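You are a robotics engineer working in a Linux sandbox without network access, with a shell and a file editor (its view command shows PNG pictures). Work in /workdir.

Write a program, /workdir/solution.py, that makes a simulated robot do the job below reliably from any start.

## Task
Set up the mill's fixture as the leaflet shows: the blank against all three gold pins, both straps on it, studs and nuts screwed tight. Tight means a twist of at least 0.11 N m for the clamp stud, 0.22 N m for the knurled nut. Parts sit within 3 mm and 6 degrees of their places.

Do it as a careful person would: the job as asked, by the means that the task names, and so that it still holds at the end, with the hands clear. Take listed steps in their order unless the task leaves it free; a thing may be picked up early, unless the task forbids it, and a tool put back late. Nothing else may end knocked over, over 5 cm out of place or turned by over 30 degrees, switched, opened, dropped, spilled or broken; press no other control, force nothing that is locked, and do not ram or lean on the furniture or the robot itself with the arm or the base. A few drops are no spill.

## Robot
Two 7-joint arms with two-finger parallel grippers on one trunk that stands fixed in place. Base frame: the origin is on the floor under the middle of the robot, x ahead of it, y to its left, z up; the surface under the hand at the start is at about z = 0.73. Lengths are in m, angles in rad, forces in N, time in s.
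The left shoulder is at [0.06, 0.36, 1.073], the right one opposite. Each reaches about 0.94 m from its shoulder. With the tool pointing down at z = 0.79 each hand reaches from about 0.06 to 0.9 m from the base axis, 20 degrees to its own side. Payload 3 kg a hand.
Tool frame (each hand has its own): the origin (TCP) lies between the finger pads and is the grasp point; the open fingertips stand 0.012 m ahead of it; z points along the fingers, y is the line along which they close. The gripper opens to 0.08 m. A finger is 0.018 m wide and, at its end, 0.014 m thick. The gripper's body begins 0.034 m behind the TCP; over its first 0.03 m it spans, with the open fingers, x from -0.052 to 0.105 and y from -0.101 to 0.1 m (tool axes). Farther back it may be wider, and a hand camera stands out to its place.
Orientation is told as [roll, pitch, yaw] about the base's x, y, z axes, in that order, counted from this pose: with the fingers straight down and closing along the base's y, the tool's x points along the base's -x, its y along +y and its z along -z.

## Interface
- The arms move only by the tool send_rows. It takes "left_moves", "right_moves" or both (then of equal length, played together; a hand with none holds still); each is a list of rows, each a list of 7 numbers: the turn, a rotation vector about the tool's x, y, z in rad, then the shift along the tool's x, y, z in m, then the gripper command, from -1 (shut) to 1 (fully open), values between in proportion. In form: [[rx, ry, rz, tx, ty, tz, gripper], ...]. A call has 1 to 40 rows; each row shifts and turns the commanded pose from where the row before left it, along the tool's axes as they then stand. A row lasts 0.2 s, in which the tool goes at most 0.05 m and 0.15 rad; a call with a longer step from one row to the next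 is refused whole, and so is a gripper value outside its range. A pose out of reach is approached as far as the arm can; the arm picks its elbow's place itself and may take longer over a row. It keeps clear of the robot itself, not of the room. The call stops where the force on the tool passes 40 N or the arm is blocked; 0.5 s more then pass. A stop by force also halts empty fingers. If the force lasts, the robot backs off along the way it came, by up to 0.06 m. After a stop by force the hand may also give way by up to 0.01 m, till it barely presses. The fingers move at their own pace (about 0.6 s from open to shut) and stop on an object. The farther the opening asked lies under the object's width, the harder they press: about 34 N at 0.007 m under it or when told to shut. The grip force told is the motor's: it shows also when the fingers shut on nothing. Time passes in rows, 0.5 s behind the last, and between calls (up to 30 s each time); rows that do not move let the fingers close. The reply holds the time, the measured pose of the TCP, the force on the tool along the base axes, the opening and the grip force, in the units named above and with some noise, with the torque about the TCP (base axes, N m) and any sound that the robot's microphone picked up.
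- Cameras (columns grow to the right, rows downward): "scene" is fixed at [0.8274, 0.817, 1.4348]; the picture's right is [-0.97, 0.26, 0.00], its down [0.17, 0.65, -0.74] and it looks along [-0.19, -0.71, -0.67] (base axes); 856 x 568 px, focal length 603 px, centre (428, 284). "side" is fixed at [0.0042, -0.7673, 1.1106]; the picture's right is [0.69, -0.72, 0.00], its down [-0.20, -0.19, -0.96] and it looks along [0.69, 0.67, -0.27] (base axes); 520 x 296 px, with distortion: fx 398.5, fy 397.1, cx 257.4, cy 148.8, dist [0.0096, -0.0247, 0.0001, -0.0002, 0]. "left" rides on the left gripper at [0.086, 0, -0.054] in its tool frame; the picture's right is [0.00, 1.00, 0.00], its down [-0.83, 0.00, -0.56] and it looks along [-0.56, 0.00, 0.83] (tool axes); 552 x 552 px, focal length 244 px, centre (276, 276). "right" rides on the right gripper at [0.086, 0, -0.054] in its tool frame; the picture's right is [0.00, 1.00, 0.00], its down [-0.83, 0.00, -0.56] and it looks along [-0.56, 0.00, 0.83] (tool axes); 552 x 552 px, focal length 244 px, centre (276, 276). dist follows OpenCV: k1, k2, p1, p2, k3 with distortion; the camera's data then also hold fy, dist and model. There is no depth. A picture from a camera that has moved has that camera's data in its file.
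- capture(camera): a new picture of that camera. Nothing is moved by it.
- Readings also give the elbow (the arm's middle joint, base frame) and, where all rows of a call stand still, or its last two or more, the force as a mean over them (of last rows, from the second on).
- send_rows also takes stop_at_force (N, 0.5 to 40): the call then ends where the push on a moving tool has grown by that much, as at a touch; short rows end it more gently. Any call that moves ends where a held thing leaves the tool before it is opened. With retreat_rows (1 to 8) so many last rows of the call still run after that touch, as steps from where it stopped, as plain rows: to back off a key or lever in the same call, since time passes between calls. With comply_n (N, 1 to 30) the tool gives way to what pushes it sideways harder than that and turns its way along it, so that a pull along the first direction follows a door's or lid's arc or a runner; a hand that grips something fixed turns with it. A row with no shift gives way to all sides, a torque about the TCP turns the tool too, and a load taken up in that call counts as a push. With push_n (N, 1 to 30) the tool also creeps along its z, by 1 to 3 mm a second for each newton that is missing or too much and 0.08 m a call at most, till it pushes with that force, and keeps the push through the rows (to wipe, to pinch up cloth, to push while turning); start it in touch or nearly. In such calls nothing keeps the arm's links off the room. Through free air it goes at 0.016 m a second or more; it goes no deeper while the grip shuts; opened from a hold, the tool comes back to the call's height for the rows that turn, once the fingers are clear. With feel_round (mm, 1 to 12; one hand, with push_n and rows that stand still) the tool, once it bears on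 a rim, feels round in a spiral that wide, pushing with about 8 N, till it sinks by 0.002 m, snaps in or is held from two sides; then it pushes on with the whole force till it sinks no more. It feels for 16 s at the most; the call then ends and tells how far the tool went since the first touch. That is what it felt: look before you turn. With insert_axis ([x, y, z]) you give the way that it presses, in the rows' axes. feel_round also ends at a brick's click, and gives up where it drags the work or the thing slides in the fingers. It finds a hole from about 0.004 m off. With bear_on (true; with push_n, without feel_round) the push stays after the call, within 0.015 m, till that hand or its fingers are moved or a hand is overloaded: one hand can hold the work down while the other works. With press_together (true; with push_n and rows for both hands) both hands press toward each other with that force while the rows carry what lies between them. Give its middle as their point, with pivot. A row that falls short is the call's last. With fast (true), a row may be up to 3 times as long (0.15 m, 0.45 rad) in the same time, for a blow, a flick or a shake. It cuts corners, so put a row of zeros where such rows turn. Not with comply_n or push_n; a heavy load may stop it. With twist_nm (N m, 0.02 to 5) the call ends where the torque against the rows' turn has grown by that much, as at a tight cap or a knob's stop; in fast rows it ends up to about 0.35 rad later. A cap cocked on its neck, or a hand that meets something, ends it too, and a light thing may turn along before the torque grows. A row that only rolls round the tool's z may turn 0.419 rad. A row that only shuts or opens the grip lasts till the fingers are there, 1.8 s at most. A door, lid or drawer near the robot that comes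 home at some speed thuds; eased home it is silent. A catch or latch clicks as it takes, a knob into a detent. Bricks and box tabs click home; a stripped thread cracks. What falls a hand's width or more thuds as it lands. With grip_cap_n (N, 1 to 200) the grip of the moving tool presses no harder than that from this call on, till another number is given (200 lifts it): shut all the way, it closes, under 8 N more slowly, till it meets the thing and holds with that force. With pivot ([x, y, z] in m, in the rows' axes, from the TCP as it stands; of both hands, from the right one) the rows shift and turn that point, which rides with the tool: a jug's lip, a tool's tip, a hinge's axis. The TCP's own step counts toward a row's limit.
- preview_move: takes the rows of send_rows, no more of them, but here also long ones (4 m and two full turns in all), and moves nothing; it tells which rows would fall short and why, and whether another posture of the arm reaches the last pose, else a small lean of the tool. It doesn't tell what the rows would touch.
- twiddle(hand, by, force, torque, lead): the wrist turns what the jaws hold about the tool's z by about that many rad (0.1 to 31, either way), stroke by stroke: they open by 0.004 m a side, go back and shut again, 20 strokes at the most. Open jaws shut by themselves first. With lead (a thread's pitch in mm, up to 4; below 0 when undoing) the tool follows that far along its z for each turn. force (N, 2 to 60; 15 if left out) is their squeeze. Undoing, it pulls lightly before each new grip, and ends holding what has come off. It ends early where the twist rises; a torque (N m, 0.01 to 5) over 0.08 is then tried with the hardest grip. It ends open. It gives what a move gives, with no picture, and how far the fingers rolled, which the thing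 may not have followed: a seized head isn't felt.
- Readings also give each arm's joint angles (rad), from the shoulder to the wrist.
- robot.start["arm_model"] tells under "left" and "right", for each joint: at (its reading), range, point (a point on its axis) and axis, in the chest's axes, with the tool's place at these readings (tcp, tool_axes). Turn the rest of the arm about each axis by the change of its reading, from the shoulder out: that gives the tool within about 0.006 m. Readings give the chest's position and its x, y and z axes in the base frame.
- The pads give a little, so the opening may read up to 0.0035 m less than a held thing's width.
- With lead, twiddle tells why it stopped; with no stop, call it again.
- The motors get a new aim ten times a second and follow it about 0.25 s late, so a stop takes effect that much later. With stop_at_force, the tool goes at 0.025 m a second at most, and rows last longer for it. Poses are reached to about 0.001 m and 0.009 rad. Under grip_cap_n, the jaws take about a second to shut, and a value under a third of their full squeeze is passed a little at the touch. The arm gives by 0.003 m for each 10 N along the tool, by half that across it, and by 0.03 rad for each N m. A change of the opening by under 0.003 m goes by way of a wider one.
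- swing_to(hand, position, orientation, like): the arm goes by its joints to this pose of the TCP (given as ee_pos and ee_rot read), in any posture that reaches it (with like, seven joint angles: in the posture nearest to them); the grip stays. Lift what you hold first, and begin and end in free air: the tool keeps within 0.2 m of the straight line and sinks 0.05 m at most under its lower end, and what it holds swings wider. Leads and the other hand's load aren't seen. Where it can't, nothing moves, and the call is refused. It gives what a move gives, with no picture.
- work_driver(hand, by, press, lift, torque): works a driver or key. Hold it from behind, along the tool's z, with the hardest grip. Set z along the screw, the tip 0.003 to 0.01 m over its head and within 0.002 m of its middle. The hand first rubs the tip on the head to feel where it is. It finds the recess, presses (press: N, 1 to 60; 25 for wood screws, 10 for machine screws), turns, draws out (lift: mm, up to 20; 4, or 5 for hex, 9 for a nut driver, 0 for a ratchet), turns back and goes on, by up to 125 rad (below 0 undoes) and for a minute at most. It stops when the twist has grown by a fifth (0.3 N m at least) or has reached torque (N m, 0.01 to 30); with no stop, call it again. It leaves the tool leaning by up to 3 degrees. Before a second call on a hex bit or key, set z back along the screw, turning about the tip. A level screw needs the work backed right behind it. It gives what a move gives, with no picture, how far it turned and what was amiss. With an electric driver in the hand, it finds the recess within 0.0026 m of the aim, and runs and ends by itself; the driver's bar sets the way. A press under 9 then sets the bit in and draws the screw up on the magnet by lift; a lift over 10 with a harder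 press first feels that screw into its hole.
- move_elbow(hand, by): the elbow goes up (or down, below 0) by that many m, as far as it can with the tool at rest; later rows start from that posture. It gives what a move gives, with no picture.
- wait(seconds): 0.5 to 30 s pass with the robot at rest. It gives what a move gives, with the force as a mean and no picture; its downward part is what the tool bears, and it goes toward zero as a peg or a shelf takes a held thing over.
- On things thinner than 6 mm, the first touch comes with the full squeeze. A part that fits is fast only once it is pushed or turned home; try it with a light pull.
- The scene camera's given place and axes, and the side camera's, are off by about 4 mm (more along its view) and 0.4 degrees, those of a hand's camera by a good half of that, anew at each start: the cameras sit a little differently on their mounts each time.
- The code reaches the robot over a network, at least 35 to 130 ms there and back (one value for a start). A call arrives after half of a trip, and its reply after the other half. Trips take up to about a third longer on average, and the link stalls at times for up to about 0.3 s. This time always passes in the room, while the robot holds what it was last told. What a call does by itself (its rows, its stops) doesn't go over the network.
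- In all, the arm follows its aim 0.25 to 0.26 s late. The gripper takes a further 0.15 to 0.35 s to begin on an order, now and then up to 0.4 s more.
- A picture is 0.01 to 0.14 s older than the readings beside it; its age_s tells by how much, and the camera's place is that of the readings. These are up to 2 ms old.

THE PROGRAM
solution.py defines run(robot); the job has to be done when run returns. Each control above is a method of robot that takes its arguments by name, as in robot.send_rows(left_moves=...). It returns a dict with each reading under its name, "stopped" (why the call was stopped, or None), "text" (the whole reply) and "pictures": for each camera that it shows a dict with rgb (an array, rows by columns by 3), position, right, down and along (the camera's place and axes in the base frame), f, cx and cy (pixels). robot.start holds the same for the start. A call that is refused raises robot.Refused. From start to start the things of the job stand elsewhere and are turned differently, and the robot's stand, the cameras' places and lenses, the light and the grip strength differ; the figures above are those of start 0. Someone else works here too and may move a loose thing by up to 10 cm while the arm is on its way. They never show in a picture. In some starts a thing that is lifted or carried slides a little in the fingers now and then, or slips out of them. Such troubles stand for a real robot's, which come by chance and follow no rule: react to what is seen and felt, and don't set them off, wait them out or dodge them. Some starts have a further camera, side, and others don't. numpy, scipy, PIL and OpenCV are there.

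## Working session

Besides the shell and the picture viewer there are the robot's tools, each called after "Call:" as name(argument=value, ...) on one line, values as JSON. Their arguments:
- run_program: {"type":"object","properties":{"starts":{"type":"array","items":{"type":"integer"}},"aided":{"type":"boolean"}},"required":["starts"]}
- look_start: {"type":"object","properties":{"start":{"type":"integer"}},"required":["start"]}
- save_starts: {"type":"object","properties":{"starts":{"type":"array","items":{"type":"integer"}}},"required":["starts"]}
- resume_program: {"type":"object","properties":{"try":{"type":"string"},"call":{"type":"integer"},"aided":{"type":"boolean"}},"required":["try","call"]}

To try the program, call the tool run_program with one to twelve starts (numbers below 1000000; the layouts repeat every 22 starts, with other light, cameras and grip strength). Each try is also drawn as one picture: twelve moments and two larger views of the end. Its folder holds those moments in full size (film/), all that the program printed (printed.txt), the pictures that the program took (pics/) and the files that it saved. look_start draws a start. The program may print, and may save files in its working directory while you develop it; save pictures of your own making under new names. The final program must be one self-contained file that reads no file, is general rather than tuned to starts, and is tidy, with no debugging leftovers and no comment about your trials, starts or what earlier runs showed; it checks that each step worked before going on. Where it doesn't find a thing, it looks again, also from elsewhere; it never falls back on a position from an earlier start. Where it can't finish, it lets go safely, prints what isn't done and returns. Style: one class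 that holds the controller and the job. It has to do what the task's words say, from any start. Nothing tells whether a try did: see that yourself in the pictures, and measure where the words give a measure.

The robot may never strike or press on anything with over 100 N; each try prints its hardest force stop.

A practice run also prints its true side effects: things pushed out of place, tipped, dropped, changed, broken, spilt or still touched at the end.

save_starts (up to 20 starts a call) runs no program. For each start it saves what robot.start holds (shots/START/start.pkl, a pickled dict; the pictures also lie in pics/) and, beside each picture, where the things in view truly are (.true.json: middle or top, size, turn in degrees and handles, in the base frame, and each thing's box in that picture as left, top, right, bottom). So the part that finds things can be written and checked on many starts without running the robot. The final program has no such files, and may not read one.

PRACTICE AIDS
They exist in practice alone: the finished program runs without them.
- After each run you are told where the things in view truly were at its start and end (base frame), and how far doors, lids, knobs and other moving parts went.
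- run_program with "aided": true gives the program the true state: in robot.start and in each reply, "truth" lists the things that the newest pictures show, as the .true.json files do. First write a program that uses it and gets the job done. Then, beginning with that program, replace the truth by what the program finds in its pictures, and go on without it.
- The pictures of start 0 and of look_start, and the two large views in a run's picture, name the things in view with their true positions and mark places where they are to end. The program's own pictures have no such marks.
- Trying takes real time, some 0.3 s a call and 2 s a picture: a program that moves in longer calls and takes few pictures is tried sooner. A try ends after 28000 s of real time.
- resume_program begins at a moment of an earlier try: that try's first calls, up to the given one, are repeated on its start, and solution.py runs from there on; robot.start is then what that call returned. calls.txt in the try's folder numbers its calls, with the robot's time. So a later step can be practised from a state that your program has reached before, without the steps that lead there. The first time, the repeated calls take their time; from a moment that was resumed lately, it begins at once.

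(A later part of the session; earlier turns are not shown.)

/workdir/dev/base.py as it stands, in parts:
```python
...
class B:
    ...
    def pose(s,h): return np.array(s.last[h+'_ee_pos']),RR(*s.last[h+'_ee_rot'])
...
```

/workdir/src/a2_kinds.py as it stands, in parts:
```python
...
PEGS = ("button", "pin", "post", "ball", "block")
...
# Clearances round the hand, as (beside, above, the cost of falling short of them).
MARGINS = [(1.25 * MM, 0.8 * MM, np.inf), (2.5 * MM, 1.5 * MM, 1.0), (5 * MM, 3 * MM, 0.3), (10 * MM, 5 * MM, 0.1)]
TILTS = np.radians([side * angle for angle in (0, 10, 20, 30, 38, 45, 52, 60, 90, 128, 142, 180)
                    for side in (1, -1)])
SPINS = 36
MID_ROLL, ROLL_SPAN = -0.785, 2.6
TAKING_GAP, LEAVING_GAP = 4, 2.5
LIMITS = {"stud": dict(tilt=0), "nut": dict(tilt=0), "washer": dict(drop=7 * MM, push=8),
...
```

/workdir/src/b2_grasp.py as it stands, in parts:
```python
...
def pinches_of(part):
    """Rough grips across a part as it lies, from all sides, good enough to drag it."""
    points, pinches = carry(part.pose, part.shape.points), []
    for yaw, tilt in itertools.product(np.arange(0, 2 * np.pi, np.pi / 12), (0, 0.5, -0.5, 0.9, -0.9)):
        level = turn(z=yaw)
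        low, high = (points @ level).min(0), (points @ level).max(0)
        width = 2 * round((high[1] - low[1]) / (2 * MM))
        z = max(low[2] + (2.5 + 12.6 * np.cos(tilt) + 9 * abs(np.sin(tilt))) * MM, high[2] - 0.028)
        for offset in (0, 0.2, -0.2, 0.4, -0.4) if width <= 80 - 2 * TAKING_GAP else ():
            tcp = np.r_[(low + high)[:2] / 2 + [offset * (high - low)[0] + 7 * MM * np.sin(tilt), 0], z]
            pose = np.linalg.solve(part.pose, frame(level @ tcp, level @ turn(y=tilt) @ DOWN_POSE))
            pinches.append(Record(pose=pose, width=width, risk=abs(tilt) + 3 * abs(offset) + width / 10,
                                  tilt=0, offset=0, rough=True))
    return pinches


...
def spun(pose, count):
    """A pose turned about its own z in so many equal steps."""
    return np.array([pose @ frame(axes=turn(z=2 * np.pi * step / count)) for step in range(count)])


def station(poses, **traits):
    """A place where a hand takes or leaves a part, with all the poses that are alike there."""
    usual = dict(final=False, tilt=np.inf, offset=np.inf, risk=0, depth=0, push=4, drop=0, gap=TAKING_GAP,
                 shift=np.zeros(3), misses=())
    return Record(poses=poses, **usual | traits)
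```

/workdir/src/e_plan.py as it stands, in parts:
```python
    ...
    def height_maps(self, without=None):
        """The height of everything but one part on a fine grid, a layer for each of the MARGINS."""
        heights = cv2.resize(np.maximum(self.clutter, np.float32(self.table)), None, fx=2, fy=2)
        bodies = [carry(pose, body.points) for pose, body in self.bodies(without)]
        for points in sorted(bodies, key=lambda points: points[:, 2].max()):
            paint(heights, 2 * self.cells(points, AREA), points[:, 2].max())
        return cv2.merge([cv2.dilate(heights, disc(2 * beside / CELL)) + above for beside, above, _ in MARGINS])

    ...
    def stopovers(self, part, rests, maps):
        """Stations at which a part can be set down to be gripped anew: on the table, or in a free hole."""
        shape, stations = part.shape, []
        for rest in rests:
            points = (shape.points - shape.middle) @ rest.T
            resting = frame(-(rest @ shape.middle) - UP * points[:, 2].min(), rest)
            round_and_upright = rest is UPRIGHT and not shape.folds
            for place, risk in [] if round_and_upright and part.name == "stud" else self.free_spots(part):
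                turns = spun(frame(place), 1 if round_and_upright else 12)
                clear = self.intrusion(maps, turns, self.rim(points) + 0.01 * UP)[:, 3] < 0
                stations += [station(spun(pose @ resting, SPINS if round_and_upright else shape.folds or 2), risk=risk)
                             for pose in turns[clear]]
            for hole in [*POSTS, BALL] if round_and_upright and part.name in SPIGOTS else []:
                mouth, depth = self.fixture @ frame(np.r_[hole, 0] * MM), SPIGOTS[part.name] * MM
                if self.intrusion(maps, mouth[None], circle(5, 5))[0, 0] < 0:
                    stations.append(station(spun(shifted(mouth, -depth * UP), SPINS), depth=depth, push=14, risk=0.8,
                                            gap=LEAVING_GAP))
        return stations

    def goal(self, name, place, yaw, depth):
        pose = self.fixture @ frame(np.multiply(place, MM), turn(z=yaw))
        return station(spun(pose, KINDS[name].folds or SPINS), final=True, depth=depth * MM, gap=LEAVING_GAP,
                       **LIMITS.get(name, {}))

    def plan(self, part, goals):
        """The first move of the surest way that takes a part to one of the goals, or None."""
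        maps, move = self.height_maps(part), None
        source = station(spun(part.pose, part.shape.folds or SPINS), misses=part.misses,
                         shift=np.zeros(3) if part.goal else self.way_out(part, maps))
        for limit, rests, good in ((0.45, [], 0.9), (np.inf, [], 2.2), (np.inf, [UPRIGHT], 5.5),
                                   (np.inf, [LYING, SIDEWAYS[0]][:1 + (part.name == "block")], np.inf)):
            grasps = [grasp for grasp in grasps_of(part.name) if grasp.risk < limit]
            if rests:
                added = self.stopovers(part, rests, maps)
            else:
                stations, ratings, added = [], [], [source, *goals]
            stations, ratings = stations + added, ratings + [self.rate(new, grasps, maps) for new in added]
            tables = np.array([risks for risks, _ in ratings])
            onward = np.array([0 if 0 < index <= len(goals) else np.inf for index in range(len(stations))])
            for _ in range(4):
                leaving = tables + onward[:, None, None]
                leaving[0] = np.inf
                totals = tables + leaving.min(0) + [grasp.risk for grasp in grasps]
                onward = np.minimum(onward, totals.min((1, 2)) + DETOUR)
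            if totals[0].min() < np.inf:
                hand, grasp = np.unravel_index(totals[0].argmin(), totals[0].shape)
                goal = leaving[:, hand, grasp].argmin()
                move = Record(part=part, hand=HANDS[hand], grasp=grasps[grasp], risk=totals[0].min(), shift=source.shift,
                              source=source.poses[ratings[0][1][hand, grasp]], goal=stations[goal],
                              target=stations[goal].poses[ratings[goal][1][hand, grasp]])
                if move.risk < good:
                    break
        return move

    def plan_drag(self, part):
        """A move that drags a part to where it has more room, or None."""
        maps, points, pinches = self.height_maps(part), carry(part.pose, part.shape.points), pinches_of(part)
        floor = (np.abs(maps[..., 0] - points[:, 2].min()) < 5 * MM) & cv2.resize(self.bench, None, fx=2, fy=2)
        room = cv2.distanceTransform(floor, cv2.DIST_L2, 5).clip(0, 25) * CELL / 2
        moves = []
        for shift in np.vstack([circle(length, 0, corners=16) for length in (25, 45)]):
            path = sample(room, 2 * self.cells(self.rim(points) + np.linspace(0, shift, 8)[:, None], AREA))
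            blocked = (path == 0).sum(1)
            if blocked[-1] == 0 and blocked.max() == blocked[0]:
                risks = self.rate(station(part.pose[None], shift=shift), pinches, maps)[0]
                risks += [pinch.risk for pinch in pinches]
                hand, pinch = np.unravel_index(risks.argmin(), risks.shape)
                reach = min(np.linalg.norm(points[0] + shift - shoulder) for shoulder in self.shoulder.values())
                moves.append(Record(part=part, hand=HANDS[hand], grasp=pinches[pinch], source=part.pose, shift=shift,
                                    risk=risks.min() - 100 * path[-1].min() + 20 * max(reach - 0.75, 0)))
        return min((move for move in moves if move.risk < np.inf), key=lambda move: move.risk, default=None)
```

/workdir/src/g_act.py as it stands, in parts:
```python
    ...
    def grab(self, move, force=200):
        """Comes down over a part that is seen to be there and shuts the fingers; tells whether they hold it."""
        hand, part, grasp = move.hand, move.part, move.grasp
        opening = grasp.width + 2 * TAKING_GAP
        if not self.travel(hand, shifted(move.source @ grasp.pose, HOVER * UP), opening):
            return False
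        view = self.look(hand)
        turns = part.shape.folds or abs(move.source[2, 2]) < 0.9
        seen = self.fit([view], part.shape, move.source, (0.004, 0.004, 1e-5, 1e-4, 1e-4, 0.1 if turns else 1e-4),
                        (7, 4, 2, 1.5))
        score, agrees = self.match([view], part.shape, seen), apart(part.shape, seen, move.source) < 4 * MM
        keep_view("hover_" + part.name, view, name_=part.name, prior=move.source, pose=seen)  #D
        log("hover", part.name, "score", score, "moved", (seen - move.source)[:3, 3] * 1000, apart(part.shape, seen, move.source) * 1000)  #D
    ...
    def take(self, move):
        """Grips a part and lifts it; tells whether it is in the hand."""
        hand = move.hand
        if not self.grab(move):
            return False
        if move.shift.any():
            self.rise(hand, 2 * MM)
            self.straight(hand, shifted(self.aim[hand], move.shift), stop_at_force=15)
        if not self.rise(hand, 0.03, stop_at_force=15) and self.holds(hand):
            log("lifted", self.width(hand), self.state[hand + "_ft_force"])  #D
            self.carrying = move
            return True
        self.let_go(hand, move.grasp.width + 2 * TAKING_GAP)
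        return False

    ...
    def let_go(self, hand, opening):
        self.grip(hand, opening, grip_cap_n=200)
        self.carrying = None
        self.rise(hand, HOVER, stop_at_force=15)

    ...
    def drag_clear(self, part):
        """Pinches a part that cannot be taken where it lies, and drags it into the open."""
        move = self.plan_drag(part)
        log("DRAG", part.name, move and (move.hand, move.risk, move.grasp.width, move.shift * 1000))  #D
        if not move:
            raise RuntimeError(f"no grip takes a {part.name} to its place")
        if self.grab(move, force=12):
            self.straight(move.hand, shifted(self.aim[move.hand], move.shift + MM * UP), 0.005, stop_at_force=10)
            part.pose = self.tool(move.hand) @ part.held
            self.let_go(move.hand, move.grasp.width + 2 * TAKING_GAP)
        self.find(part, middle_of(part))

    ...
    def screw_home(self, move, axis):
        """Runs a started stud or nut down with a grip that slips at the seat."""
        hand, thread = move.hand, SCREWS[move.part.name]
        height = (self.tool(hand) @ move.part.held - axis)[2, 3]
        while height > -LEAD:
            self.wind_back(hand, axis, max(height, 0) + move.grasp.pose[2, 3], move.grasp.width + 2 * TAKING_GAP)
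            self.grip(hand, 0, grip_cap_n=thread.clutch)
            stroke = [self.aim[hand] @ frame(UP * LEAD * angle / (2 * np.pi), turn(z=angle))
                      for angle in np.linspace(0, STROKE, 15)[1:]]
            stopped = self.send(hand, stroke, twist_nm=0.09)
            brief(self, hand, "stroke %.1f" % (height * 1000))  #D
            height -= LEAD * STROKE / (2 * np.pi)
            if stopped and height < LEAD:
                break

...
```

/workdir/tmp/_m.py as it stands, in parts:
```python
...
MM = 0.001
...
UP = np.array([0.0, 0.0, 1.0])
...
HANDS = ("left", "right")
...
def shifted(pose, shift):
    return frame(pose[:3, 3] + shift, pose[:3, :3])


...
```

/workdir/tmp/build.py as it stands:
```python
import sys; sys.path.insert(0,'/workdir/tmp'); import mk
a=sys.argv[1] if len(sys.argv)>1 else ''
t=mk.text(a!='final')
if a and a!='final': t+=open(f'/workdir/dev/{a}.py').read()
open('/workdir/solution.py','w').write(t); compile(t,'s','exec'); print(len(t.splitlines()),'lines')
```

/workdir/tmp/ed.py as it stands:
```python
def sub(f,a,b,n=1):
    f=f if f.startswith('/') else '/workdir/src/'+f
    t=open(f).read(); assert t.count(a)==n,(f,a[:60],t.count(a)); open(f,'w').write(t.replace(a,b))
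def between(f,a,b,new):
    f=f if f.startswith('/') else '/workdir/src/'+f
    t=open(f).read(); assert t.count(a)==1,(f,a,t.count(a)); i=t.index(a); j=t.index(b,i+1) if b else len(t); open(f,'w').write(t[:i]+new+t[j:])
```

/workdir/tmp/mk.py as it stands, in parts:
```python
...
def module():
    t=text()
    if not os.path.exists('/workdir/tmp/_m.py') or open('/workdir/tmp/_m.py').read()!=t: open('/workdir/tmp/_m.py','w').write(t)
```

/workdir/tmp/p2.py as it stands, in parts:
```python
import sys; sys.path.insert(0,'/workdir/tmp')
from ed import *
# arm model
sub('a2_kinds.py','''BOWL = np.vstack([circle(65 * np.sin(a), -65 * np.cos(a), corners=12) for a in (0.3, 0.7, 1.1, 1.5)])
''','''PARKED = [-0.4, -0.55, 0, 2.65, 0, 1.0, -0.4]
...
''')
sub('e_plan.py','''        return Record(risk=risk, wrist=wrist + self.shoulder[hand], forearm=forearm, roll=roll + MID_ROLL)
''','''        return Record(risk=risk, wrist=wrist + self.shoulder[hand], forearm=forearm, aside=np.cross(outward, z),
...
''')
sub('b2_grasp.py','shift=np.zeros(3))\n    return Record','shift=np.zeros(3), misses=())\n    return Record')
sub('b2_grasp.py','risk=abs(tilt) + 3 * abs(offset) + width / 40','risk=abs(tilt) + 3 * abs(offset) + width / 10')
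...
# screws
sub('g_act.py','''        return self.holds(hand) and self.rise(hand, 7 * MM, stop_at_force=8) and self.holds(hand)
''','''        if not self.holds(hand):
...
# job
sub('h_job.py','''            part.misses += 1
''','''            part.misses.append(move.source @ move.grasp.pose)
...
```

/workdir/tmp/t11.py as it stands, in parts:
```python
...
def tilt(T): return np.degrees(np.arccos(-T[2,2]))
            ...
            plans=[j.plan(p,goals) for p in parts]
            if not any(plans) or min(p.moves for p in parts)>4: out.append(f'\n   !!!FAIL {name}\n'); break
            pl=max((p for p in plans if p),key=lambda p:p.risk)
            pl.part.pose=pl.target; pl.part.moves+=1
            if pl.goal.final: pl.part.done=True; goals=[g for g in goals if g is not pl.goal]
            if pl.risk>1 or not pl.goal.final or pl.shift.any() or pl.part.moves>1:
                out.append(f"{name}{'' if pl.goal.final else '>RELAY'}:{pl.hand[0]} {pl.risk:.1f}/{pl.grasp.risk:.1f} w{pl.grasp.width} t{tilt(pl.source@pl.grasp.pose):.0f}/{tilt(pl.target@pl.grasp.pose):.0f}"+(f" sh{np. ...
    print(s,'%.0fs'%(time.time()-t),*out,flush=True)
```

```bash
cd /workdir && export OMP_NUM_THREADS=1 OPENBLAS_NUM_THREADS=1 && cat > tmp/p3.py <<'E'
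import sys; sys.path.insert(0,'/workdir/tmp')
from ed import *
sub('a2_kinds.py','(1.25 * MM, 0.8 * MM, np.inf)','(1.25 * MM, 0.2 * MM, np.inf)')
sub('a2_kinds.py','TAKING_GAP, LEAVING_GAP = 4, 2.5','TAKING_GAP, LEAVING_GAP, TIGHT_GAP = 4, 2.5, 2')
sub('b2_grasp.py','''    return Record(poses=poses, **usual | traits)
''','''    return Record(poses=poses, **usual | traits)


def half_way(hole):
    """A hole as a station at which a peg is let go half way in, which leaves room for a slanting hand."""
    return Record(**vars(hole) | dict(drop=5 * MM, risk=hole.risk + 0.8))
''')
between('b2_grasp.py','        z = max(low[2]','            pose = np.linalg.solve(part.pose','''        lowest = max(low[2] + (2.5 + 12.6 * np.cos(tilt) + 9 * abs(np.sin(tilt))) * MM, high[2] - 0.028)
        heights = {lowest, max(lowest, high[2])} if width <= 80 - 2 * TAKING_GAP else ()
        for offset, z in itertools.product((0, 0.2, -0.2, 0.4, -0.4), heights):
            tcp = np.r_[(low + high)[:2] / 2 + [offset * (high - low)[0] + 7 * MM * np.sin(tilt), 0], z]
''')
sub('b2_grasp.py','risk=abs(tilt) + 3 * abs(offset) + width / 10,\n                                  tilt=0, offset=0, rough=True))',
 'tilt=0, offset=0, rough=True,\n                                  risk=abs(tilt) + 3 * abs(offset) + width / 10 + (z > lowest)))')
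sub('e_plan.py','''                    stations.append(station(spun(shifted(mouth, -depth * UP), SPINS), depth=depth, push=14, risk=0.8,
                                            gap=LEAVING_GAP))
''','''                    poses = spun(shifted(mouth, -depth * UP), SPINS)
                    stations.append(station(poses, depth=depth, push=14, risk=0.8, gap=LEAVING_GAP))
                    stations.append(half_way(stations[-1]))
''')
sub('e_plan.py','''    def plan(self, part, goals):
''','''    def plan(self, part, goals, gap=TAKING_GAP):
''')
sub('e_plan.py','''misses=part.misses,
''','''gap=gap, misses=part.misses,
''')
sub('e_plan.py','''        for limit, rests, good in''','''        goals = goals + [half_way(goal) for goal in goals if part.name in PEGS]
        for limit, rests, good in''')
between('e_plan.py','                move = Record(part=part, hand=HANDS[hand], grasp=grasps','                if move.risk < good','''                move = Record(part=part, hand=HANDS[hand], grasp=grasps[grasp], opening=grasps[grasp].width + 2 * gap,
                              source=source.poses[ratings[0][1][hand, grasp]], shift=source.shift, goal=stations[goal],
                              target=stations[goal].poses[ratings[goal][1][hand, grasp]], risk=totals[0].min())
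''')
sub('e_plan.py','''                    break
        return move
''','''                    break
        return move if move or gap == TIGHT_GAP else self.plan(part, goals[:count], TIGHT_GAP)
''')
sub('e_plan.py','        maps, move = self.height_maps(part), None\n','        maps, move, count = self.height_maps(part), None, len(goals)\n')
sub('e_plan.py','''source=part.pose, shift=shift,
                                    risk=''','''source=part.pose, shift=shift,
                                    opening=pinches[pinch].width + 2 * TAKING_GAP,
                                    risk=''')
sub('g_act.py','''        hand, part, grasp = move.hand, move.part, move.grasp
        opening = grasp.width + 2 * TAKING_GAP
''','''        hand, part, grasp, opening = move.hand, move.part, move.grasp, move.opening
''')
sub('g_act.py','''        self.let_go(hand, move.grasp.width + 2 * TAKING_GAP)
        return False''','''        self.let_go(hand, move.opening)
        return False''')
sub('g_act.py','self.let_go(move.hand, move.grasp.width + 2 * TAKING_GAP)','self.let_go(move.hand, move.opening)')
sub('g_act.py','move.grasp.pose[2, 3], move.grasp.width + 2 * TAKING_GAP)','move.grasp.pose[2, 3], move.opening)')
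sub('h_job.py','self.let_go(hand, move.grasp.width + 2 * TAKING_GAP)','self.let_go(hand, move.opening)')
sub('/workdir/tmp/t11.py','''            if not any(plans) or min(p.moves for p in parts)>4: out.append(f'\\n   !!!FAIL {name}\\n'); break
''','''            if not any(plans) and parts[0].moves<4 and (d:=j.plan_drag(parts[0])):
                parts[0].pose=shifted(parts[0].pose,d.shift); parts[0].moves+=1; out.append(f'{name}>DRAG:{d.hand[0]} {d.risk:.1f} w{d.grasp.width} t{tilt(d.source@d.grasp.pose):.0f} {d.shift[:2]*1000};'); continue
            if not any(plans) or min(p.moves for p in parts)>6: out.append(f'\\n   !!!FAIL {name}\\n'); break
''')
sub('/workdir/tmp/t11.py','''goals=[g for g in goals if g is not pl.goal]''','''goals=[g for g in goals if g.poses is not pl.goal.poses]''')
sub('/workdir/tmp/t11.py','''if pl.risk>1 or not''','''if pl.risk>1.6 or not''')
sub('/workdir/tmp/t11.py','''if pl.shift.any() else '')+''','''if pl.shift.any() else '')+' drop'*(pl.goal.drop==5*MM)+' hole'*(pl.goal.depth>0 and not pl.goal.final)+' tight'*(pl.opening-pl.grasp.width<5)+''')
sub('/workdir/tmp/t11.py','''or pl.shift.any() or pl.part.moves>1:''','''or pl.part.moves>1 and name!='nut':''')
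E
python tmp/p3.py; cd tmp;  python -c "import mk; mk.module()" && (python t11.py 0 1 2 3 4 5 6 7 8 9 10 > o1.txt 2>&1 & sleep 3; python t11.py 11 12 13 14 15 16 17 18 19 20 21 > o2.txt 2>&1; wait); cat o1.txt o2.txt | sed 's/nut>RELAY:r 1.[0-9]\/0.0 w34 t0\/0;//' | cut -c1-420
```

```text
0 14s pin>RELAY:l 6.7/1.3 w16 t0/0; pin>RELAY:r 3.5/1.4 w16 t30/60; pin:l 0.2/0.0 w16 t0/0; block>RELAY:r 4.8/1.2 w42 t30/30; block:r 0.2/0.2 w42 t0/0; washer>DRAG:r 3.1 w26 t0 [ -0. -45.]; washer:r 2.1/0.6 w26 t1/10; 
1 3s blank:r 1.9/1.0 w50 t30/30; nut>RELAY:r 2.9/0.8 w34 t7/10;
2 6s ball>RELAY:l 6.1/1.3 w18 t2/0; ball:r 3.3/1.6 w18 t30/60 drop; 
3 9s button>RELAY:l 7.0/1.3 w18 t4/0; button:r 3.5/1.6 w18 t52/38 drop; block>RELAY:r 4.0/1.2 w42 t45/45; block:r 0.2/0.2 w42 t0/0;
4 6s ball>RELAY:l 6.7/1.3 w18 t1/0; ball:l 3.5/1.6 w18 t30/60 drop; blank>RELAY:l 1.7/0.4 w50 t0/0; blank:l 0.1/0.1 w50 t0/0;
5 3s washer:r 1.7/0.3 w26 t0/0; nut>RELAY:r 2.6/0.9 w34 t20/38;
6 32s block>DRAG:r 6.7 w46 t29 [ 10. -23.]; block>DRAG:r 6.2 w42 t29 [-10. -23.]; block>DRAG:r 6.1 w42 t29 [ -0. -45.]; block>DRAG:r 6.1 w42 t29 [ -0. -45.]; 
   !!!FAIL block
 ball:l 2.8/1.2 w18 t38/38 drop; blank>RELAY:r 2.4/0.6 w50 t0/0 sh15; blank:r 0.1/0.1 w50 t0/0; 
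7 30s button>DRAG:l 2.5 w18 t29 [23. 10.]; button>DRAG:l 1.8 w18 t29 [25.  0.]; button>DRAG:l 1.8 w18 t29 [25.  0.]; button>RELAY:l 8.7/2.0 w18 t38/38; button:r 3.5/1.6 w18 t52/38 drop; block>RELAY:r 7.5/1.8 w42 t38/38; block>RELAY:l 3.7/1.7 w42 t52/38; block:l 0.2/0.2 w42 t0/0; strap:r 1.7/1.0 w30 t20/20; 
8 6s block>RELAY:r 11.0/1.8 w42 t38/38; block>RELAY:l 4.4/1.7 w42 t30/60; block:l 0.2/0.2 w42 t0/0; 
9 5s blank:l 2.0/0.4 w50 t10/10;
10 3s 
11 5s blank:l 2.1/0.4 w50 t0/0; washer:r 1.7/0.3 w26 t0/0;
12 9s post>RELAY:l 4.9/1.3 w20 t4/0; post:l 1.8/1.2 w20 t38/52; nut>RELAY:r 1.8/0.5 w34 t20/20;
13 7s block>RELAY:r 9.3/1.8 w42 t38/38; block>RELAY:l 4.7/1.7 w42 t30/60; block:r 0.8/0.4 w42 t0/0; 
14 6s blank>RELAY:l 2.0/0.7 w50 t0/0; blank:l 0.1/0.1 w50 t0/0; 
15 10s post>RELAY:l 7.5/2.1 w20 t38/38 sh6; post:r 1.6/1.2 w20 t38/52; washer:r 1.7/0.3 w26 t0/0; 
16 7s post:l 2.4/1.3 w20 t30/60;
17 6s button:l 3.6/1.9 w18 t45/45 drop; 
18 6s
19 10s button:l 1.6/1.0 w18 t17/10; post:l 2.8/2.0 w20 t30/60; blank>RELAY:r 3.0/1.3 w50 t20/20; blank:r 0.2/0.1 w50 t0/0;
20 6s button:l 3.2/1.4 w18 t38/38; 
21 8s button:l 1.8/1.0 w18 t10/10 sh3; block>DRAG:l 5.9 w46 t0 [ 32. -32.]; block:r 2.1/1.1 w42 t10/10; 
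```

```bash
cd /workdir/tmp && export OMP_NUM_THREADS=1 OPENBLAS_NUM_THREADS=1 && python - <<'E'
from ed import *
sub('a2_kinds.py','(0, 10, 20, 30, 38, 45, 52, 60, 90, 128, 142, 180)','(0, 10, 20, 30, 38, 45, 52, 60, 75, 90, 105, 117, 128, 142, 180)')
E
python -c "import mk; mk.module()" && (python t11.py 6 8 0 3 > o1.txt 2>&1 & sleep 3; python t11.py 7 13 15 > o2.txt 2>&1; wait); cat o1.txt o2.txt | sed 's/nut>RELAY:r 1.[0-9]\/0.0 w34 t0\/0;//' | cut -c1-420
```

```text
6 11s block>RELAY:r 7.4/1.4 w42 t15/15; block>RELAY:r 4.2/1.7 w42 t30/60; block:r 0.2/0.2 w42 t0/0; ball:l 2.8/1.2 w18 t38/38 drop; blank>RELAY:l 2.6/0.8 w50 t0/0 sh15; blank:l 0.1/0.1 w50 t0/0; 
8 6s block>RELAY:r 8.4/2.1 w42 t15/15; block>RELAY:r 4.3/1.7 w42 t30/60; block:r 0.2/0.2 w42 t0/0; 
0 14s pin>RELAY:l 6.7/1.3 w16 t15/15; pin>RELAY:r 3.5/1.4 w16 t30/60; pin:l 0.2/0.0 w16 t0/0; block>RELAY:r 4.8/1.2 w42 t30/30; block:r 0.2/0.2 w42 t0/0; washer>DRAG:r 3.1 w26 t0 [ -0. -45.]; washer:r 2.1/0.6 w26 t1/10; 
3 10s button>RELAY:l 7.0/1.3 w18 t4/0; button:r 3.5/1.6 w18 t52/38 drop; block>RELAY:r 4.0/1.2 w42 t45/45; block:r 0.2/0.2 w42 t0/0;
7 25s button>DRAG:l 2.5 w18 t29 [23. 10.]; button>RELAY:l 6.9/1.3 w18 t16/15; button:r 3.5/1.6 w18 t52/38 drop; block>RELAY:r 7.1/1.8 w42 t15/15; block>RELAY:l 3.7/1.7 w42 t52/38; block:l 0.2/0.2 w42 t0/0; strap:r 1.7/1.0 w30 t20/20; 
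13 8s block>RELAY:r 7.3/1.3 w42 t15/15; block>RELAY:r 4.3/1.7 w42 t30/60; block:r 0.2/0.2 w42 t0/0; 
15 11s post>RELAY:l 5.0/1.5 w20 t16/15 sh6; post:l 1.6/1.2 w20 t38/52; washer:r 1.7/0.3 w26 t0/0; 
```

```bash
cd /workdir && python tmp/build.py && (nohup sh -c 'for i in $(seq 400); do free -m | awk "/Mem/{print \$3}"; sleep 10; done' > tmp/mem.txt 2>&1 &)
```

```text
1636 lines
```

Call:
run_program(starts=[0,2,3,6,7,21,1,18])

```text
start 0: the program ran to its end; ended at 1477 s after 683 calls; force stops 0; side effects: none; picture: runs/021_start0/film.png
truly, at the start (base frame, m): rest button middle [0.514, 0.111, 0.743], turned 119.0 degrees; locating pin middle [0.56, 0.381, 0.738], turned -90.0 degrees; rest button middle [0.641, 0.494, 0.743], turned 75.0 degrees; locating pin middle [0.68, 0.354, 0.76], turned -90.0 degrees; rest button middle [0.78, 0.306, 0.743], turned -44.0 degrees; locating pin middle [0.623, 0.168, 0.752], turned -102.0 degrees; datum ball middle [0.825, 0.377, 0.755], turned -145.0 degrees; setting block middle [0.866, -0.13, 0.746], turned -122.0 degrees; flat blank middle [0.587, -0.131, 0.744], turned -172.0 degrees; heel post middle [0.789, 0.474, 0.757], turned -24.0 degrees; toe strap middle [0.568, -0.32, 0.737], turned -178.0 degrees; thick washer middle [0.78, -0.193, 0.752], turned -90.0 degrees; heel post middle [0.605, -0.049, 0.757], turned 176.0 degrees; toe strap middle [0.614, -0.469, 0.737], turned -129.0 degrees; thick washer middle [0.784, -0.262, 0.744], turned -90.0 degrees; clamp stud middle [0.732, 0.402, 0.782], turned -90.0 degrees
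truly, at the end (base frame, m): rest button middle [0.701, 0.078, 0.791], turned -133.0 degrees; locating pin middle [0.749, 0.06, 0.8], turned 78.0 degrees; rest button middle [0.715, -0.018, 0.791], turned 67.0 degrees; locating pin middle [0.731, 0.099, 0.8], turned -79.0 degrees; locating pin middle [0.749, 0.0, 0.8], turned -68.0 degrees; datum ball middle [0.663, 0.105, 0.803], turned -135.0 degrees; setting block middle [0.663, -0.042, 0.796], turned -90.0 degrees; flat blank middle [0.715, 0.032, 0.818], turned 90.0 degrees; heel post middle [0.715, 0.157, 0.805], turned -64.0 degrees; toe strap middle [0.714, -0.067, 0.839], turned -92.0 degrees; thick washer middle [0.715, 0.123, 0.848], turned -91.0 degrees; heel post middle [0.715, -0.097, 0.805], turned -124.0 degrees; toe strap middle [0.714, 0.122, 0.839], turned 90.0 degrees; thick washer middle [0.715, -0.063, 0.848], turned -89.0 degrees; clamp stud middle [0.715, 0.123, 0.822], turned 31.0 degrees; knurled nut middle [0.715, -0.063, 0.861], turned 82.0 degrees
Not finished: a strap does not stay in its place. Still loose: nothing.

start 2: the program ran to its end; ended at 1286 s after 602 calls; force stops 0; side effects: none; picture: runs/021_start2/film.png
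truly, at the start (base frame, m): rest button middle [0.579, 0.225, 0.743], turned -41.0 degrees; locating pin middle [0.51, 0.34, 0.752], turned -111.0 degrees; rest button middle [0.551, 0.175, 0.743], turned 95.0 degrees; locating pin middle [0.63, 0.404, 0.76], turned -90.0 degrees; rest button middle [0.784, 0.384, 0.743], turned -113.0 degrees; locating pin middle [0.605, 0.27, 0.752], turned 73.0 degrees; datum ball middle [0.64, 0.526, 0.739], turned 179.0 degrees; setting block middle [0.698, -0.409, 0.746], turned -47.0 degrees; flat blank middle [0.517, -0.025, 0.744], turned 132.0 degrees; heel post middle [0.529, 0.477, 0.757], turned 35.0 degrees; toe strap middle [0.511, -0.236, 0.737], turned 3.0 degrees; thick washer middle [0.73, -0.142, 0.752], turned -93.0 degrees; heel post middle [0.717, 0.262, 0.757], turned -40.0 degrees; toe strap middle [0.563, -0.427, 0.737], turned 110.0 degrees; thick washer middle [0.729, -0.188, 0.752], turned -84.0 degrees; clamp stud middle [0.682, 0.452, 0.782], turned -90.0 degrees
truly, at the end (base frame, m): rest button middle [0.679, 0.128, 0.791], turned 30.0 degrees; locating pin middle [0.699, 0.05, 0.8], turned 100.0 degrees; rest button middle [0.651, 0.128, 0.791], turned -43.0 degrees; locating pin middle [0.681, 0.149, 0.8], turned -96.0 degrees; rest button middle [0.665, 0.032, 0.791], turned -142.0 degrees; locating pin middle [0.699, 0.11, 0.8], turned 111.0 degrees; datum ball middle [0.613, 0.155, 0.803], turned 79.0 degrees; setting block middle [0.613, 0.008, 0.796], turned 89.0 degrees; flat blank middle [0.666, 0.081, 0.818], turned 90.0 degrees; heel post middle [0.665, -0.047, 0.805], turned -46.0 degrees; toe strap middle [0.664, 0.174, 0.839], turned 90.0 degrees; thick washer middle [0.665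, 0.173, 0.848], turned -85.0 degrees; heel post middle [0.665, 0.207, 0.805], turned -26.0 degrees; toe strap middle [0.665, -0.012, 0.839], turned -90.0 degrees; thick washer middle [0.665, -0.013, 0.848], turned -95.0 degrees; clamp stud middle [0.665, -0.013, 0.822], turned 15.0 degrees
The fixture is set up.

start 3: the program ran to its end; ended at 1159 s after 567 calls; force stops 0; side effects: none; picture: runs/021_start3/film.png
truly, at the start (base frame, m): rest button middle [0.74, 0.384, 0.739], turned -90.0 degrees; locating pin middle [0.509, 0.455, 0.752], turned -115.0 degrees; rest button middle [0.621, 0.191, 0.743], turned -58.0 degrees; locating pin middle [0.63, 0.354, 0.76], turned -90.0 degrees; rest button middle [0.522, 0.146, 0.743], turned -152.0 degrees; locating pin middle [0.63, 0.306, 0.76], turned -90.0 degrees; datum ball middle [0.47, 0.12, 0.755], turned 11.0 degrees; setting block middle [0.891, -0.247, 0.746], turned 157.0 degrees; flat blank middle [0.514, -0.086, 0.744], turned 78.0 degrees; heel post middle [0.737, 0.294, 0.757], turned -154.0 degrees; toe strap middle [0.548, -0.277, 0.737], turned 148.0 degrees; thick washer middle [0.73, -0.193, 0.752], turned -90.0 degrees; heel post middle [0.468, 0.369, 0.757], turned -107.0 degrees; toe strap middle [0.548, -0.398, 0.737], turned -144.0 degrees; thick washer middle [0.732, -0.262, 0.744], turned -89.0 degrees; clamp stud middle [0.682, 0.402, 0.782], turned -90.0 degrees
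truly, at the end (base frame, m): rest button middle [0.651, 0.078, 0.791], turned 70.0 degrees; locating pin middle [0.699, 0.0, 0.8], turned 81.0 degrees; rest button middle [0.665, -0.018, 0.791], turned -98.0 degrees; locating pin middle [0.699, 0.06, 0.8], turned -76.0 degrees; rest button middle [0.679, 0.078, 0.791], turned 21.0 degrees; locating pin middle [0.681, 0.099, 0.8], turned -116.0 degrees; datum ball middle [0.613, 0.105, 0.803], turned -35.0 degrees; setting block middle [0.613, -0.042, 0.796], turned 90.0 degrees; flat blank middle [0.666, 0.031, 0.818], turned 90.0 degrees; heel post middle [0.665, 0.157, 0.805], turned 178.0 degrees; toe strap middle [0.666, 0.123, 0.839], turned 90.0 degrees; thick washer middle [0.664, -0.063, 0.848], turned -94.0 degrees; heel post middle [0.665, -0.097, 0.805], turned 156.0 degrees; toe strap middle [0.664, -0.063, 0.839], turned -90.0 degrees; thick washer middle [0.665, 0.123, 0.848], turned -73.0 degrees; clamp stud middle [0.665, -0.063, 0.822], turned 20.0 degrees
The fixture is set up.

start 6: the program ran to its end; ended at 1438 s after 676 calls; force stops 0; side effects: none; picture: runs/021_start6/film.png
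truly, at the start (base frame, m): rest button middle [0.818, 0.443, 0.743], turned -88.0 degrees; locating pin middle [0.536, 0.448, 0.752], turned -112.0 degrees; rest button middle [0.517, 0.284, 0.743], turned -61.0 degrees; locating pin middle [0.68, 0.354, 0.76], turned -90.0 degrees; rest button middle [0.588, 0.299, 0.743], turned -171.0 degrees; locating pin middle [0.68, 0.306, 0.76], turned -90.0 degrees; datum ball middle [0.698, 0.193, 0.755], turned 115.0 degrees; setting block middle [0.845, -0.178, 0.741], turned -119.0 degrees; flat blank middle [0.588, -0.073, 0.744], turned 141.0 degrees; heel post middle [0.773, 0.417, 0.757], turned -95.0 degrees; toe strap middle [0.553, -0.199, 0.737], turned -84.0 degrees; thick washer middle [0.78, -0.193, 0.752], turned -90.0 degrees; heel post middle [0.838, 0.201, 0.757], turned -139.0 degrees; toe strap middle [0.717, -0.456, 0.737], turned -17.0 degrees; thick washer middle [0.78, -0.239, 0.752], turned -90.0 degrees; clamp stud middle [0.732, 0.402, 0.782], turned -90.0 degrees
truly, at the end (base frame, m): rest button middle [0.701, 0.078, 0.791], turned 138.0 degrees; locating pin middle [0.749, 0.0, 0.8], turned 160.0 degrees; rest button middle [0.715, -0.017, 0.791], turned 58.0 degrees; locating pin middle [0.731, 0.1, 0.8], turned -101.0 degrees; rest button middle [0.729, 0.078, 0.791], turned 107.0 degrees; locating pin middle [0.749, 0.06, 0.8], turned -72.0 degrees; datum ball middle [0.663, 0.105, 0.803], turned -78.0 degrees; setting block middle [0.663, -0.042, 0.796], turned -91.0 degrees; flat blank middle [0.716, 0.032, 0.818], turned 90.0 degrees; heel post middle [0.715, -0.097, 0.805], turned -123.0 degrees; toe strap middle [0.715, 0.123, 0.839], turned 90.0 degrees; thick washer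 middle [0.715, -0.063, 0.848], turned -88.0 degrees; heel post middle [0.715, 0.158, 0.805], turned 78.0 degrees; toe strap middle [0.715, -0.064, 0.839], turned -90.0 degrees; clamp stud middle [0.715, -0.063, 0.822], turned 34.0 degrees; knurled nut middle [0.715, -0.063, 0.861], turned 159.0 degrees
The fixture is set up.

start 7: the program ran to its end; ended at 449 s after 203 calls; force stops 0; side effects: none; picture: runs/021_start7/film.png
truly, at the start (base frame, m): rest button middle [0.651, 0.295, 0.739], turned 1.0 degrees; locating pin middle [0.616, 0.548, 0.752], turned -153.0 degrees; rest button middle [0.778, 0.348, 0.743], turned 24.0 degrees; locating pin middle [0.63, 0.454, 0.76], turned -90.0 degrees; rest button middle [0.501, 0.542, 0.743], turned -169.0 degrees; locating pin middle [0.63, 0.406, 0.76], turned -90.0 degrees; datum ball middle [0.471, 0.237, 0.755], turned -137.0 degrees; setting block middle [0.795, -0.2, 0.741], turned -134.0 degrees; flat blank middle [0.543, -0.047, 0.744], turned 169.0 degrees; heel post middle [0.53, 0.439, 0.757], turned -179.0 degrees; toe strap middle [0.631, -0.301, 0.737], turned -162.0 degrees; thick washer middle [0.73, -0.093, 0.752], turned -90.0 degrees; heel post middle [0.559, 0.215, 0.757], turned -17.0 degrees; toe strap middle [0.509, -0.342, 0.737], turned -48.0 degrees; thick washer middle [0.73, -0.139, 0.752], turned -90.0 degrees; clamp stud middle [0.682, 0.502, 0.782], turned -90.0 degrees
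truly, at the end (base frame, m): rest button middle [0.651, 0.295, 0.739], turned 1.0 degrees; locating pin middle [0.616, 0.548, 0.752], turned -153.0 degrees; rest button middle [0.665, 0.082, 0.791], turned 171.0 degrees; locating pin middle [0.63, 0.454, 0.76], turned -90.0 degrees; rest button middle [0.679, 0.178, 0.791], turned 167.0 degrees; locating pin middle [0.63, 0.406, 0.76], turned -90.0 degrees; datum ball middle [0.471, 0.237, 0.755], turned -137.0 degrees; setting block middle [0.795, -0.2, 0.741], turned -134.0 degrees; flat blank middle [0.543, -0.047, 0.744], turned 169.0 degrees; heel post middle [0.53, 0.439, 0.757], turned -179.0 degrees; toe strap middle [0.631, -0.301, 0.737], turned -162.0 degrees; thick washer middle [0.73, -0.093, 0.752], turned -90.0 degrees; heel post middle [0.559, 0.215, 0.757], turned -17.0 degrees; toe strap middle [0.509, -0.342, 0.737], turned -48.0 degrees; thick washer middle [0.73, -0.139, 0.752], turned -90.0 degrees; clamp stud middle [0.665, 0.223, 0.822], turned 41.0 degrees
Not finished: no grip takes a button to its place. Still loose: blank, strap, strap, block, nut, nut, post, post, pin, pin, pin, button, ball, washer, washer.

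start 21: the program ran to its end; ended at 1315 s after 611 calls; force stops 0; side effects: none; picture: runs/021_start21/film.png
truly, at the start (base frame, m): rest button middle [0.58, 0.283, 0.743], turned -137.0 degrees; locating pin middle [0.49, 0.369, 0.752], turned -3.0 degrees; rest button middle [0.763, 0.544, 0.743], turned -11.0 degrees; locating pin middle [0.63, 0.454, 0.76], turned -90.0 degrees; rest button middle [0.645, 0.594, 0.743], turned -130.0 degrees; locating pin middle [0.681, 0.294, 0.752], turned 88.0 degrees; datum ball middle [0.568, 0.58, 0.755], turned 10.0 degrees; setting block middle [0.767, 0.018, 0.746], turned -117.0 degrees; flat blank middle [0.536, -0.017, 0.744], turned 51.0 degrees; heel post middle [0.507, 0.121, 0.757], turned 46.0 degrees; toe strap middle [0.578, -0.152, 0.737], turned -12.0 degrees; thick washer middle [0.73, -0.093, 0.752], turned -90.0 degrees; heel post middle [0.536, 0.335, 0.757], turned -13.0 degrees; toe strap middle [0.554, -0.239, 0.737], turned -150.0 degrees; thick washer middle [0.734, -0.155, 0.749], turned -92.0 degrees; clamp stud middle [0.682, 0.502, 0.782], turned -90.0 degrees
truly, at the end (base frame, m): rest button middle [0.679, 0.178, 0.791], turned -148.0 degrees; locating pin middle [0.699, 0.16, 0.8], turned -40.0 degrees; rest button middle [0.651, 0.178, 0.791], turned -142.0 degrees; locating pin middle [0.681, 0.199, 0.8], turned -101.0 degrees; rest button middle [0.665, 0.083, 0.791], turned -15.0 degrees; locating pin middle [0.699, 0.1, 0.8], turned 80.0 degrees; datum ball middle [0.613, 0.205, 0.803], turned -6.0 degrees; setting block middle [0.613, 0.058, 0.796], turned -90.0 degrees; flat blank middle [0.666, 0.132, 0.818], turned 90.0 degrees; heel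 post middle [0.665, 0.257, 0.805], turned 153.0 degrees; toe strap middle [0.665, 0.223, 0.839], turned 90.0 degrees; thick washer middle [0.664, 0.223, 0.848], turned 58.0 degrees; heel post middle [0.665, 0.003, 0.805], turned -83.0 degrees; toe strap middle [0.666, 0.037, 0.839], turned -90.0 degrees; thick washer middle [0.665, 0.037, 0.848], turned -87.0 degrees; clamp stud middle [0.665, 0.223, 0.822], turned 34.0 degrees
The fixture is set up.

start 1: the program ran to its end; ended at 1169 s after 557 calls; force stops 0; side effects: none; picture: runs/021_start1/film.png
truly, at the start (base frame, m): rest button middle [0.615, 0.315, 0.743], turned -68.0 degrees; locating pin middle [0.58, 0.252, 0.76], turned -90.0 degrees; rest button middle [0.439, -0.115, 0.743], turned -96.0 degrees; locating pin middle [0.58, 0.204, 0.76], turned -90.0 degrees; rest button middle [0.678, 0.171, 0.743], turned -81.0 degrees; locating pin middle [0.461, 0.035, 0.752], turned 16.0 degrees; datum ball middle [0.58, 0.376, 0.755], turned -9.0 degrees; setting block middle [0.59, -0.542, 0.746], turned -169.0 degrees; flat blank middle [0.498, -0.305, 0.744], turned 117.0 degrees; heel post middle [0.443, 0.183, 0.757], turned 110.0 degrees; toe strap middle [0.547, -0.419, 0.737], turned 180.0 degrees; thick washer middle [0.68, -0.343, 0.752], turned -90.0 degrees; heel post middle [0.658, 0.044, 0.757], turned 145.0 degrees; toe strap middle [0.473, -0.518, 0.737], turned 55.0 degrees; thick washer middle [0.68, -0.389, 0.752], turned -90.0 degrees; clamp stud middle [0.632, 0.252, 0.782], turned -90.0 degrees
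truly, at the end (base frame, m): rest button middle [0.615, -0.168, 0.791], turned -60.0 degrees; locating pin middle [0.649, -0.15, 0.8], turned -159.0 degrees; rest button middle [0.601, -0.072, 0.791], turned -99.0 degrees; locating pin middle [0.631, -0.051, 0.8], turned -104.0 degrees; rest button middle [0.629, -0.072, 0.791], turned -156.0 degrees; locating pin middle [0.649, -0.09, 0.8], turned 20.0 degrees; datum ball middle [0.563, -0.045, 0.803], turned -95.0 degrees; setting block middle [0.563, -0.192, 0.796], turned -90.0 degrees; flat blank middle [0.616, -0.119, 0.818], turned -90.0 degrees; heel post middle [0.615, -0.247, 0.805], turned 77.0 degrees; toe strap middle [0.615, -0.213, 0.839], turned -90.0 degrees; thick washer middle [0.615, -0.027, 0.848], turned -83.0 degrees; heel post middle [0.615, 0.007, 0.805], turned 149.0 degrees; toe strap middle [0.615, -0.031, 0.839], turned 94.0 degrees; thick washer middle [0.616, -0.213, 0.848], turned -70.0 degrees; clamp stud middle [0.615, -0.027, 0.822], turned 27.0 degrees
The fixture is set up.

start 18: the program ran to its end; ended at 833 s after 398 calls; force stops 0; side effects: fx heel0 on the floor; picture: runs/021_start18/film.png
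truly, at the start (base frame, m): rest button middle [0.687, 0.278, 0.743], turned 69.0 degrees; locating pin middle [0.58, 0.452, 0.76], turned -90.0 degrees; rest button middle [0.441, 0.309, 0.743], turned 163.0 degrees; locating pin middle [0.58, 0.404, 0.76], turned -90.0 degrees; rest button middle [0.466, 0.383, 0.743], turned 134.0 degrees; locating pin middle [0.509, 0.26, 0.752], turned 9.0 degrees; datum ball middle [0.784, 0.32, 0.755], turned 69.0 degrees; setting block middle [0.616, -0.199, 0.746], turned 48.0 degrees; flat blank middle [0.48, -0.045, 0.744], turned -34.0 degrees; heel post middle [0.431, 0.514, 0.757], turned -46.0 degrees; toe strap middle [0.489, -0.165, 0.737], turned -21.0 degrees; thick washer middle [0.68, -0.143, 0.752], turned -90.0 degrees; heel post middle [0.762, 0.116, 0.757], turned 41.0 degrees; toe strap middle [0.571, -0.37, 0.737], turned -87.0 degrees; thick washer middle [0.68, -0.189, 0.752], turned -90.0 degrees; clamp stud middle [0.632, 0.452, 0.782], turned -90.0 degrees
truly, at the end (base frame, m): rest button middle [0.601, 0.128, 0.791], turned -103.0 degrees; locating pin middle [0.648, 0.11, 0.8], turned -74.0 degrees; rest button middle [0.629, 0.128, 0.791], turned 103.0 degrees; locating pin middle [0.648, 0.05, 0.8], turned -165.0 degrees; rest button middle [0.615, 0.032, 0.791], turned 172.0 degrees; locating pin middle [0.631, 0.148, 0.8], turned -66.0 degrees; datum ball middle [0.784, 0.32, 0.755], turned 69.0 degrees; setting block middle [0.616, -0.199, 0.746], turned 48.0 degrees; flat blank middle [0.48, -0.045, 0.744], turned -34.0 degrees; heel post middle [0.168, 0.328, 0.027], turned -62.0 degrees; toe strap middle [0.489, -0.165, 0.737], turned -21.0 degrees; thick washer middle [0.68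, -0.143, 0.752], turned -90.0 degrees; heel post middle [0.762, 0.116, 0.757], turned 41.0 degrees; toe strap middle [0.571, -0.37, 0.737], turned -87.0 degrees; thick washer middle [0.68, -0.189, 0.752], turned -90.0 degrees; clamp stud middle [0.615, 0.173, 0.822], turned -7.0 degrees
Not finished: a post cannot be found. Still loose: blank, strap, strap, block, nut, nut, post, post, ball, washer, washer.
```

```bash
cd /workdir; ls; ls runs | tail -12; cat tmp/mem.txt | tail -3; wc -l src/*; cat tmp/L
```

```text
dev
pics
runs
shots
solution.py
src
start0
tmp
019_start2
019_start3
019_start9
020_start0
021_start0
021_start1
021_start18
021_start2
021_start21
021_start3
021_start6
021_start7
446
415
374
   91 src/a2_kinds.py
  106 src/a_head.py
   85 src/b2_grasp.py
  163 src/b_hand.py
   98 src/c_cal.py
  329 src/d_see.py
  179 src/e_plan.py
  162 src/f_arm.py
  345 src/g_act.py
   78 src/h_job.py
 1636 total
#!/bin/bash
# L run [from-pattern] : condensed log
grep -v -E "  travel|\.\. send_rows \{'(stop_at_force|twist_nm)[^}]*\} \| stopped in row [0-9]+ \([a-z]+ hand\): the (force on the tool changed|torque grew)" /workdir/runs/$1/log.txt | awk '{ $3=""; $4=""; print }' | sed -E 's/stopped in row.*(changed by|grew by).*/STOP/; s/  +/ /g' | sed -n "/${2:-.}/,\$p" | cut -c1-${W:-170}
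```

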